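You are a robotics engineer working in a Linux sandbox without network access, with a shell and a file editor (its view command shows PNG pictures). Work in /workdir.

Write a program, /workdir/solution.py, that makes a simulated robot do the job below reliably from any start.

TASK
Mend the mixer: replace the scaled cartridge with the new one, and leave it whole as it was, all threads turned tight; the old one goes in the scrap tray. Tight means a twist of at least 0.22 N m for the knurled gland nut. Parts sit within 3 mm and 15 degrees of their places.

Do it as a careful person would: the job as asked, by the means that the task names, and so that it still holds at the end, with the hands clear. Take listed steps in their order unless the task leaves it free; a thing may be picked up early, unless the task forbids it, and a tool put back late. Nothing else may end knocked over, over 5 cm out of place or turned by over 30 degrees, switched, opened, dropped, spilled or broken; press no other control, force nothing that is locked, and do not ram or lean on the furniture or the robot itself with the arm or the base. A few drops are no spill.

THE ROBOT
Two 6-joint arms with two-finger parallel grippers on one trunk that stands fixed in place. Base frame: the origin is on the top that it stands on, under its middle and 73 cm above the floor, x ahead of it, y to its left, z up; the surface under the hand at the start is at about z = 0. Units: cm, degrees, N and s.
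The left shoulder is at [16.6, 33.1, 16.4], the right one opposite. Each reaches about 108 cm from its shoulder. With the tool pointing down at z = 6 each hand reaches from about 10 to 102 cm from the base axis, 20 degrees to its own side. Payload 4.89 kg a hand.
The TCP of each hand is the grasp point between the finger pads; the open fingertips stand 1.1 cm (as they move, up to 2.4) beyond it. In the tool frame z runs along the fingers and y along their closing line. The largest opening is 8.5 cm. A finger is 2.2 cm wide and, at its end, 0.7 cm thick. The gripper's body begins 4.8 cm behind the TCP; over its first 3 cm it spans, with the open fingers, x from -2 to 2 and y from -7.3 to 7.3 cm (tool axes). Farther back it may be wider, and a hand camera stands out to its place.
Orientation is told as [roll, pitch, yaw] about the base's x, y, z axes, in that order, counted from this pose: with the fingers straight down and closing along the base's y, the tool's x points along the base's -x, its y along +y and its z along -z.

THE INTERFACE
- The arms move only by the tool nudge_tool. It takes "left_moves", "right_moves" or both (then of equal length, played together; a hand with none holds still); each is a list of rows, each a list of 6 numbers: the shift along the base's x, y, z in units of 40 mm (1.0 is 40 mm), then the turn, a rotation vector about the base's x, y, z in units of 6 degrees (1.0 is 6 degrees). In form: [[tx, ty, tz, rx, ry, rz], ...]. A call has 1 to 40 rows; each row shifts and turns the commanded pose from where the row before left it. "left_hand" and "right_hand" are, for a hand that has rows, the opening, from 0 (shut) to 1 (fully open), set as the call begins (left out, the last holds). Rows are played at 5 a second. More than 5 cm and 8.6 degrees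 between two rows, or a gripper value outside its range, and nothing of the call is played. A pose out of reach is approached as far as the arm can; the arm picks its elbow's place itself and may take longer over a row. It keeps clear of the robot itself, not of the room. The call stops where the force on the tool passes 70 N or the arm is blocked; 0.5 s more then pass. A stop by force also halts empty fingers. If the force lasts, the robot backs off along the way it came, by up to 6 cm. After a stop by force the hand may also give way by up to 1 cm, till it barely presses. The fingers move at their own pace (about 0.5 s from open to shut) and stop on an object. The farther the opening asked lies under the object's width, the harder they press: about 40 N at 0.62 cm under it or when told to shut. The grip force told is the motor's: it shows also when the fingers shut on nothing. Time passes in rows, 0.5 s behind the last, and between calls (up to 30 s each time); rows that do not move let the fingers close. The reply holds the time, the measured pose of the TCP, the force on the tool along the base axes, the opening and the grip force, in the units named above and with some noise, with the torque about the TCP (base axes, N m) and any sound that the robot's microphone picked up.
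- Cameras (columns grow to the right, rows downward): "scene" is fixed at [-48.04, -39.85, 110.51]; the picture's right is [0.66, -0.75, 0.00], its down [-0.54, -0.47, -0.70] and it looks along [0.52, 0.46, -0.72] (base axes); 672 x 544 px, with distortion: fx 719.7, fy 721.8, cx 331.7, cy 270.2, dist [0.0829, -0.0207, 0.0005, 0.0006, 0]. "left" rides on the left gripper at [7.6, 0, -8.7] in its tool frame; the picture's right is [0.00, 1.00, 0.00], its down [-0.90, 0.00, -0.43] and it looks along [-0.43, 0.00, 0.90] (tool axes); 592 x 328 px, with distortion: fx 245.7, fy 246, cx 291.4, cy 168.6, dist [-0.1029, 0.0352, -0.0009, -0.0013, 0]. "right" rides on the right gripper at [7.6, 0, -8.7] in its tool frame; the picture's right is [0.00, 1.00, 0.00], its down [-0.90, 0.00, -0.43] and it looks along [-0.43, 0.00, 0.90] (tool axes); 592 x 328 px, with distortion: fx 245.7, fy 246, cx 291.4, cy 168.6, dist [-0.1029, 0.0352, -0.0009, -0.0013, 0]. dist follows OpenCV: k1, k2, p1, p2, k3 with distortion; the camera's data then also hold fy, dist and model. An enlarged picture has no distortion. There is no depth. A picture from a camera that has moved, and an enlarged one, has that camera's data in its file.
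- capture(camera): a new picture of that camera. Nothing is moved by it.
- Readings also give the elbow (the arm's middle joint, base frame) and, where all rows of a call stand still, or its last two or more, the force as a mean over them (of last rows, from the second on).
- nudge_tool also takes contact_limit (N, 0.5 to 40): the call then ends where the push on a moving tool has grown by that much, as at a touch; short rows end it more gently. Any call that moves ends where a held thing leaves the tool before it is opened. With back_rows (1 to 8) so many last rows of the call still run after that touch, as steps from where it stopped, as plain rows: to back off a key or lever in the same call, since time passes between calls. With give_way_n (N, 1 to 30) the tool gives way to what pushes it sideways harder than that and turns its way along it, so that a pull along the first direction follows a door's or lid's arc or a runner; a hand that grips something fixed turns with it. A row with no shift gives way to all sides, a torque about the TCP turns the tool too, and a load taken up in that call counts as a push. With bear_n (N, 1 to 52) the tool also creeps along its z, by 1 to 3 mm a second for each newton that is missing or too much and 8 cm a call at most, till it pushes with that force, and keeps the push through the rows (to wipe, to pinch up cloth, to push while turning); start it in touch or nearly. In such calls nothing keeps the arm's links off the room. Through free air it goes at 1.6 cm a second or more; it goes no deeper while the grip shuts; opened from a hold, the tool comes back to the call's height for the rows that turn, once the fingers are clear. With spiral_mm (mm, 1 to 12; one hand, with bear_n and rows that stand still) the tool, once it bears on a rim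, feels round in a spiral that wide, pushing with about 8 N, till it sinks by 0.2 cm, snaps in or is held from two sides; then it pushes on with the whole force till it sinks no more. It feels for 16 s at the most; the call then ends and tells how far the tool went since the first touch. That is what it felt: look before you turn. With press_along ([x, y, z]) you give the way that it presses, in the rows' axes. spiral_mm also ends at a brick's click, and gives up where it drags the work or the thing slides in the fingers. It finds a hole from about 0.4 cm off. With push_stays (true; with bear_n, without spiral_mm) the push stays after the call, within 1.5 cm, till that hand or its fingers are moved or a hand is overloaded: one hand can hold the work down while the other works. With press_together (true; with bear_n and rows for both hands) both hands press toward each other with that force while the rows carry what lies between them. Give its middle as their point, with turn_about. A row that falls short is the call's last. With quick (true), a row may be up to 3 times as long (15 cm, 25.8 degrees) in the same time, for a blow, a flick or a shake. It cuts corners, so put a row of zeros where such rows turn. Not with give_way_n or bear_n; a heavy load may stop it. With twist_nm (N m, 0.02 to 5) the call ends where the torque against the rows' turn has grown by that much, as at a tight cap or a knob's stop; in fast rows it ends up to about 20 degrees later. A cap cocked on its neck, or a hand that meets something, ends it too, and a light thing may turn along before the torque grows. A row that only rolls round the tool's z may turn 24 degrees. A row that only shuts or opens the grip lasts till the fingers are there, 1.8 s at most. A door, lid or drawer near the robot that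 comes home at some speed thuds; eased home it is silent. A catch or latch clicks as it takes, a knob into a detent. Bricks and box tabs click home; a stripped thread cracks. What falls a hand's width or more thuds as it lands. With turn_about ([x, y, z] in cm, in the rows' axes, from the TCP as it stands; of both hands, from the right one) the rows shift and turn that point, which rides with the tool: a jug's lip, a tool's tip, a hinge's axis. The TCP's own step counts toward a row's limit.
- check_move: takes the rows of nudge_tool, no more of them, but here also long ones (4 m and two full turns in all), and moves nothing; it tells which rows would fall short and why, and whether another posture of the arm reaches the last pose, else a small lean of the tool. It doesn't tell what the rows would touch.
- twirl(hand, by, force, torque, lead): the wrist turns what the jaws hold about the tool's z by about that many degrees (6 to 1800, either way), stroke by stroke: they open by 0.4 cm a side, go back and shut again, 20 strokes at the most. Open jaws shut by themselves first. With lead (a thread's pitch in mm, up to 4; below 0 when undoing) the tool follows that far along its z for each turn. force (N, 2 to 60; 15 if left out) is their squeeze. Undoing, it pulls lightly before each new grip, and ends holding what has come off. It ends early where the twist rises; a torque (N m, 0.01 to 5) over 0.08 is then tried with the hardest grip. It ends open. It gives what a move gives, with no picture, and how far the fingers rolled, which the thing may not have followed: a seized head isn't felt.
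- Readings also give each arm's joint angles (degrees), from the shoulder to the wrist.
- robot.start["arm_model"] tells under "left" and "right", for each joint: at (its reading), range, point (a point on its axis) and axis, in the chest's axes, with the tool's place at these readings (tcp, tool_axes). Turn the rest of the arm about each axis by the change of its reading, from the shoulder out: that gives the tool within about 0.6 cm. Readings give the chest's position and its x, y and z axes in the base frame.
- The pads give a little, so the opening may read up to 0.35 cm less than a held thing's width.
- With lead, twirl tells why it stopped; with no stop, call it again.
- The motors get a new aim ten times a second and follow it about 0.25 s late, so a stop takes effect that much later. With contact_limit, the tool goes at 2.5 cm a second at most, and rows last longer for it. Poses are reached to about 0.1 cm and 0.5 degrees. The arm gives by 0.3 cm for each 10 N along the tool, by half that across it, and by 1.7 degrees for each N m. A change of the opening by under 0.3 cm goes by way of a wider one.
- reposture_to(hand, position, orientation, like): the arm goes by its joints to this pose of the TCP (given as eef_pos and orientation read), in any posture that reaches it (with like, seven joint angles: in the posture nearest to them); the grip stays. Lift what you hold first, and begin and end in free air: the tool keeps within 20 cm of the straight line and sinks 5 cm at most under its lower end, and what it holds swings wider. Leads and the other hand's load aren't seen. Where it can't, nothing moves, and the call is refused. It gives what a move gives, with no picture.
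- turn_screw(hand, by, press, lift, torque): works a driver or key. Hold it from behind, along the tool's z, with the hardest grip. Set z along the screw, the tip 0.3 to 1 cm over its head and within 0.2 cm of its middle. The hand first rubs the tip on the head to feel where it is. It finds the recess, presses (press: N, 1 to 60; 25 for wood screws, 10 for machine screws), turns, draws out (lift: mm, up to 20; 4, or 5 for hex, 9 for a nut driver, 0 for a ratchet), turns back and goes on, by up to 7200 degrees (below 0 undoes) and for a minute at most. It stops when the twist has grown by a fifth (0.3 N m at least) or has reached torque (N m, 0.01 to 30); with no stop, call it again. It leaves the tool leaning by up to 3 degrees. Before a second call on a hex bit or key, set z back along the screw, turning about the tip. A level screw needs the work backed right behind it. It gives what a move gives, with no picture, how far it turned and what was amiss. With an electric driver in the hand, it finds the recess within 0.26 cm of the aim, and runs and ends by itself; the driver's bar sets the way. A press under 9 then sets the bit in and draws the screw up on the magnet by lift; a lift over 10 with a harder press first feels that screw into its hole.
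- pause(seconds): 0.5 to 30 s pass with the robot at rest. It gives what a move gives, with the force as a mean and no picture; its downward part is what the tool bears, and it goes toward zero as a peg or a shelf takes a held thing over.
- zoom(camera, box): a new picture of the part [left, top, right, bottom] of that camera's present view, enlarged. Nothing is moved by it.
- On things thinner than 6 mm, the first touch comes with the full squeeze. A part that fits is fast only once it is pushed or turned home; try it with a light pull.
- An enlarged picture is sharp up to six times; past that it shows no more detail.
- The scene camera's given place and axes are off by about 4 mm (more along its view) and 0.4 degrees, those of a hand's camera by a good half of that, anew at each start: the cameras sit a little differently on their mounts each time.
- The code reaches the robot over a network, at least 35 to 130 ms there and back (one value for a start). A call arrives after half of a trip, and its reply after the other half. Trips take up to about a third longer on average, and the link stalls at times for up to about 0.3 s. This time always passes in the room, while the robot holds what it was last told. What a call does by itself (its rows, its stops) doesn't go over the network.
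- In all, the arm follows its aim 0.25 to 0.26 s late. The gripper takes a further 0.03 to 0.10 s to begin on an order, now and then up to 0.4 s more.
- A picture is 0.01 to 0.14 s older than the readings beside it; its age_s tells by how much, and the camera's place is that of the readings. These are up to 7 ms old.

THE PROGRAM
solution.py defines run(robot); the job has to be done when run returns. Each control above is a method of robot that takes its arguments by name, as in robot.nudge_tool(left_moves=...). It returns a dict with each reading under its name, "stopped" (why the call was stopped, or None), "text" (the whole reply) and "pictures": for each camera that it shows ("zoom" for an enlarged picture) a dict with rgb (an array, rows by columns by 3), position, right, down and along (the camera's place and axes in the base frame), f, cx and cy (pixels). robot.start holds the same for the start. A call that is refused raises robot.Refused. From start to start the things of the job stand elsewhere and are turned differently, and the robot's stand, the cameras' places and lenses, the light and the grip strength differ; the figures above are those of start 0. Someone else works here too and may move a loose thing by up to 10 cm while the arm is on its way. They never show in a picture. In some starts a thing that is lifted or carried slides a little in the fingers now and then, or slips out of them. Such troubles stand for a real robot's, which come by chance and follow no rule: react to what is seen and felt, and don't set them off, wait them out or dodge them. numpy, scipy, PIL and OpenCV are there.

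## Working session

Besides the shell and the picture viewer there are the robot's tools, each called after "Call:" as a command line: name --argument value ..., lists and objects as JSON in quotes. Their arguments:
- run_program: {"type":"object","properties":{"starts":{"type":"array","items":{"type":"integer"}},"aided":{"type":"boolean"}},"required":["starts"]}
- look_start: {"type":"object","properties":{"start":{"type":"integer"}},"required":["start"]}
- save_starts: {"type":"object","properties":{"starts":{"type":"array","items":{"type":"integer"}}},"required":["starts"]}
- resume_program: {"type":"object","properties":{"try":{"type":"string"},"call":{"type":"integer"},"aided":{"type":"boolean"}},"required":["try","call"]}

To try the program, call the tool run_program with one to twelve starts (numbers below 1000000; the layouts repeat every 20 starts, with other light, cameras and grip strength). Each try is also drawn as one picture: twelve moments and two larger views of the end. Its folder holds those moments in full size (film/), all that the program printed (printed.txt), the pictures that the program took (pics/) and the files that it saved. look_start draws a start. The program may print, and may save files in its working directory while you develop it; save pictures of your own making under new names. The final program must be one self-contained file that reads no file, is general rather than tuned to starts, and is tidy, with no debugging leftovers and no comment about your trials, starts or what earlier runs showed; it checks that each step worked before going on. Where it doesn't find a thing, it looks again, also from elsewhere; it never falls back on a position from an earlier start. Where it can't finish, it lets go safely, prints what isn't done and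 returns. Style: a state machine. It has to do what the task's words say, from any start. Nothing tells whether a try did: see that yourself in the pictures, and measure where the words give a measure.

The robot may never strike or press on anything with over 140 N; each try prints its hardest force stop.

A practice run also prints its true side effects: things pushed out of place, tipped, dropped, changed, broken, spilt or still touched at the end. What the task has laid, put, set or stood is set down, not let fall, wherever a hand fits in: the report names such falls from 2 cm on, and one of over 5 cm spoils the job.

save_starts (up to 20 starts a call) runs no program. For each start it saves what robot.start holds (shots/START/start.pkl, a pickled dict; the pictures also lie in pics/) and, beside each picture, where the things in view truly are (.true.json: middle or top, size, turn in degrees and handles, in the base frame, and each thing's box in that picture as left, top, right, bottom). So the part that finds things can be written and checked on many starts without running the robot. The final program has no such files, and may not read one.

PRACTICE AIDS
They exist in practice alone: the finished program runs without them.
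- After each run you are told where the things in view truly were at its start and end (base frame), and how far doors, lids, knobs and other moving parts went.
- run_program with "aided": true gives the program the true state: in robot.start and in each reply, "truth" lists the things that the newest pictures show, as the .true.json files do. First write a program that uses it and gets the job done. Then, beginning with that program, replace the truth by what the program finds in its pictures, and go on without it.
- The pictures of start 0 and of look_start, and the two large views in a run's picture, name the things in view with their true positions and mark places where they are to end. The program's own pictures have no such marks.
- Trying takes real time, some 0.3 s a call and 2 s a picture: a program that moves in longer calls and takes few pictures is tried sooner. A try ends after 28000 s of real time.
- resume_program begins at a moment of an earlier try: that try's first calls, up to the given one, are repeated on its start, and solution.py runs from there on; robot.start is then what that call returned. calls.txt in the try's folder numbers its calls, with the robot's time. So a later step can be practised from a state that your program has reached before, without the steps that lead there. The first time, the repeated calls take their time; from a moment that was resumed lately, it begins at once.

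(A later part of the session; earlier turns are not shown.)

```bash
cd /workdir; ls runs/061_start512 runs/061_start512/film; grep -v "s nudge_tool$\|s zoom$\|s capture$\|s check_move$\|s pause$" runs/061_start512/calls.txt | head; awk '{printf "%s:%s:%s ", $1, $2, substr($4,1,2)}' runs/061_start512/calls.txt | fold -w 220; echo; grep -l "passe[sd] 70\|70 N" runs/*/log.txt
```

```text
runs/061_start512:
calls.txt
film
film.png
pics
printed.txt
solution.py

runs/061_start512/film:
00_0s.png
01_29s.png
02_56s.png
03_85s.png
04_107s.png
05_138s.png
06_173s.png
07_216s.png
08_270s.png
09_360s.png
10_444s.png
11_534s.png
1:1.0:nu 2:2.3:nu 3:5.6:nu 4:7.0:nu 5:8.3:nu 6:9.7:nu 7:11.1:nu 8:11.8:nu 9:11.9:ch 10:13.7:nu 11:13.7:ca 12:13.8:ch 13:19.5:nu 14:19.6:ca 15:19.7:ch 16:21.6:nu 17:21.6:ca 18:21.7:ch 19:23.5:nu 20:23.5:ca 21:23.6:ch 22:2
9.3:nu 23:29.4:ca 24:31.2:ch 25:32.6:nu 26:32.6:zo 27:32.8:ch 28:35.2:nu 29:35.2:zo 30:35.4:ch 31:39.6:nu 32:40.3:nu 33:40.4:zo 34:40.5:ch 35:41.3:nu 36:44.5:nu 37:44.5:zo 38:44.7:ch 39:49.7:nu 40:49.7:zo 41:49.9:ch 42:5
1.1:nu 43:51.1:ca 44:51.2:zo 45:53.2:ch 46:54.1:nu 47:54.2:zo 48:56.0:nu 49:56.1:zo 50:56.9:nu 51:59.5:nu 52:60.2:nu 53:61.7:nu 54:63.2:nu 55:64.2:nu 56:64.3:zo 57:64.4:ch 58:64.5:ch 59:65.8:nu 60:65.9:ca 61:66.0:zo 62:6
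8.2:nu 63:69.8:nu 64:71.8:nu 65:72.8:nu 66:74.1:nu 67:74.2:zo 68:74.3:ch 69:75.5:nu 70:76.9:nu 71:77.6:nu 72:77.7:zo 73:79.1:nu 74:79.1:zo 75:79.9:nu 76:83.1:nu 77:84.5:nu 78:86.1:nu 79:87.7:nu 80:87.7:zo 81:87.9:ch 82:8
8.0:ch 83:89.5:nu 84:89.6:ca 85:89.7:zo 86:91.9:nu 87:93.5:nu 88:95.5:nu 89:96.4:nu 90:97.8:nu 91:97.8:zo 92:98.0:ch 93:99.2:nu 94:100.8:nu 95:101.5:nu 96:101.6:zo 97:103.2:nu 98:103.3:zo 99:104.1:nu 100:107.0:nu 101:107
.8:nu 102:108.7:nu 103:109.5:nu 104:111.2:nu 105:111.3:ch 106:112.0:nu 107:112.8:nu 108:112.8:zo 109:113.0:ch 110:114.5:nu 111:115.3:nu 112:115.4:zo 113:117.0:nu 114:117.0:zo 115:117.9:nu 116:120.8:nu 117:122.3:nu 118:12
3.3:nu 119:124.6:nu 120:125.4:nu 121:126.5:nu 122:130.5:nu 123:132.2:nu 124:133.2:nu 125:137.1:nu 126:137.9:nu 127:139.3:nu 128:143.3:nu 129:144.4:nu 130:145.8:nu 131:149.7:nu 132:150.5:nu 133:151.4:nu 134:155.4:nu 135:1
57.0:nu 136:157.9:nu 137:161.7:nu 138:162.4:nu 139:164.1:nu 140:168.1:nu 141:170.0:nu 142:171.6:nu 143:172.9:nu 144:173.0:zo 145:173.1:ch 146:173.2:ch 147:180.8:nu 148:180.8:ca 149:180.9:zo 150:183.1:nu 151:184.7:nu 152:
186.8:nu 153:187.8:nu 154:189.2:nu 155:189.2:zo 156:189.4:ch 157:190.6:nu 158:192.1:nu 159:192.2:zo 160:194.2:nu 161:194.2:zo 162:195.0:nu 163:196.8:nu 164:197.8:nu 165:199.3:nu 166:200.7:nu 167:200.7:zo 168:200.8:ch 169
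:200.9:ch 170:202.3:nu 171:202.3:ca 172:202.4:zo 173:204.6:nu 174:206.2:nu 175:208.0:nu 176:209.0:nu 177:210.3:nu 178:210.4:zo 179:210.6:ch 180:211.7:nu 181:213.2:nu 182:213.3:zo 183:214.8:nu 184:214.8:zo 185:215.7:nu 18
6:219.0:nu 187:220.0:nu 188:221.6:nu 189:222.9:nu 190:223.0:zo 191:223.1:ch 192:225.4:nu 193:225.4:ca 194:226.1:zo 195:228.7:nu 196:228.8:ca 197:230.4:nu 198:232.8:nu 199:233.7:nu 200:235.1:nu 201:235.1:zo 202:235.4:ch 2
03:236.4:nu 204:238.8:nu 205:239.7:nu 206:239.8:zo 207:241.3:nu 208:241.4:zo 209:242.3:nu 210:245.4:nu 211:246.4:nu 212:247.9:nu 213:249.7:nu 214:249.8:zo 215:249.9:ch 216:251.2:nu 217:251.3:zo 218:253.5:nu 219:253.6:zo 
220:255.0:nu 221:260.3:nu 222:260.3:zo 223:262.6:nu 224:263.9:nu 225:265.3:nu 226:265.4:zo 227:265.6:ch 228:266.9:nu 229:268.1:nu 230:268.2:zo 231:270.2:nu 232:270.3:zo 233:271.1:nu 234:272.9:nu 235:274.3:nu 236:275.9:nu
 237:278.2:nu 238:278.3:zo 239:278.4:ch 240:279.9:nu 241:280.0:zo 242:281.6:nu 243:281.7:zo 244:283.1:nu 245:289.3:nu 246:289.3:zo 247:291.5:nu 248:292.9:nu 249:294.4:nu 250:294.5:zo 251:294.7:ch 252:295.4:nu 253:296.8:n
u 254:297.9:nu 255:298.0:zo 256:299.7:nu 257:299.8:zo 258:300.6:nu 259:303.6:nu 260:304.4:nu 261:305.9:nu 262:307.4:nu 263:309.6:nu 264:309.6:zo 265:309.8:ch 266:311.3:nu 267:311.4:zo 268:312.8:nu 269:312.8:zo 270:314.3:
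nu 271:322.1:nu 272:322.1:zo 273:324.0:nu 274:325.4:nu 275:329.3:nu 276:330.3:nu 277:331.7:nu 278:335.7:nu 279:337.1:nu 280:341.0:nu 281:341.8:nu 282:343.2:nu 283:347.9:nu 284:349.6:nu 285:353.6:nu 286:354.4:nu 287:355.8
:nu 288:359.8:nu 289:360.7:nu 290:364.7:nu 291:365.5:nu 292:366.9:nu 293:368.0:nu 294:368.9:nu 295:370.9:nu 296:371.6:nu 297:372.6:nu 298:373.4:nu 299:374.4:pa 300:375.5:pa 301:376.5:pa 302:377.6:pa 303:378.7:pa 304:379.
4:nu 305:380.5:pa 306:381.5:pa 307:382.6:pa 308:383.6:pa 309:384.7:pa 310:385.5:nu 311:386.5:pa 312:387.6:pa 313:388.6:pa 314:389.7:pa 315:390.8:pa 316:391.5:nu 317:392.6:pa 318:393.6:pa 319:394.7:pa 320:395.8:pa 321:396
.8:pa 322:397.6:nu 323:398.6:pa 324:399.7:pa 325:400.7:pa 326:401.8:pa 327:402.9:pa 328:403.6:nu 329:404.7:pa 330:405.7:pa 331:406.8:pa 332:407.9:pa 333:408.9:pa 334:409.7:nu 335:410.7:pa 336:411.8:pa 337:412.8:pa 338:41
3.9:pa 339:415.0:pa 340:415.7:nu 341:416.8:pa 342:417.8:pa 343:418.9:pa 344:420.0:pa 345:421.0:pa 346:421.8:nu 347:422.8:pa 348:423.9:pa 349:424.9:pa 350:426.0:pa 351:427.1:pa 352:427.8:nu 353:428.9:pa 354:429.9:pa 355:4
31.0:pa 356:432.1:pa 357:433.1:pa 358:433.9:nu 359:434.9:pa 360:436.0:pa 361:437.1:pa 362:438.1:pa 363:439.2:pa 364:439.9:nu 365:441.0:pa 366:442.0:pa 367:443.1:pa 368:444.1:pa 369:445.2:pa 370:446.0:nu 371:447.0:pa 372:
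448.1:pa 373:449.1:pa 374:450.2:pa 375:451.3:pa 376:452.0:nu 377:453.1:pa 378:454.1:pa 379:455.2:pa 380:456.3:pa 381:457.3:pa 382:458.1:nu 383:459.1:pa 384:460.2:pa 385:461.2:pa 386:462.3:pa 387:463.4:pa 388:464.3:nu 389
:465.7:nu 390:465.8:zo 391:465.9:ch 392:466.7:nu 393:468.0:nu 394:469.2:nu 395:469.2:zo 396:470.9:nu 397:471.0:zo 398:471.9:nu 399:475.0:nu 400:476.5:nu 401:478.2:nu 402:480.4:nu 403:480.4:zo 404:480.6:ch 405:482.3:nu 40
6:482.3:zo 407:483.3:nu 408:483.4:zo 409:484.8:nu 410:493.4:nu 411:494.4:nu 412:494.5:zo 413:496.7:nu 414:498.1:nu 415:499.4:nu 416:499.5:zo 417:499.6:ch 418:500.6:nu 419:502.2:nu 420:503.3:nu 421:503.4:zo 422:505.2:nu 4
23:505.3:zo 424:506.2:nu 425:508.7:nu 426:510.2:nu 427:511.7:nu 428:513.9:nu 429:514.0:zo 430:514.1:ch 431:515.4:nu 432:515.5:zo 433:517.1:nu 434:517.2:zo 435:518.6:nu 436:521.0:nu 437:521.0:zo 438:527.3:nu 439:529.5:nu 
440:531.4:nu 441:532.9:nu 442:533.0:zo 443:534.4:nu 
runs/036_start244/log.txt
runs/046_start455/log.txt
```

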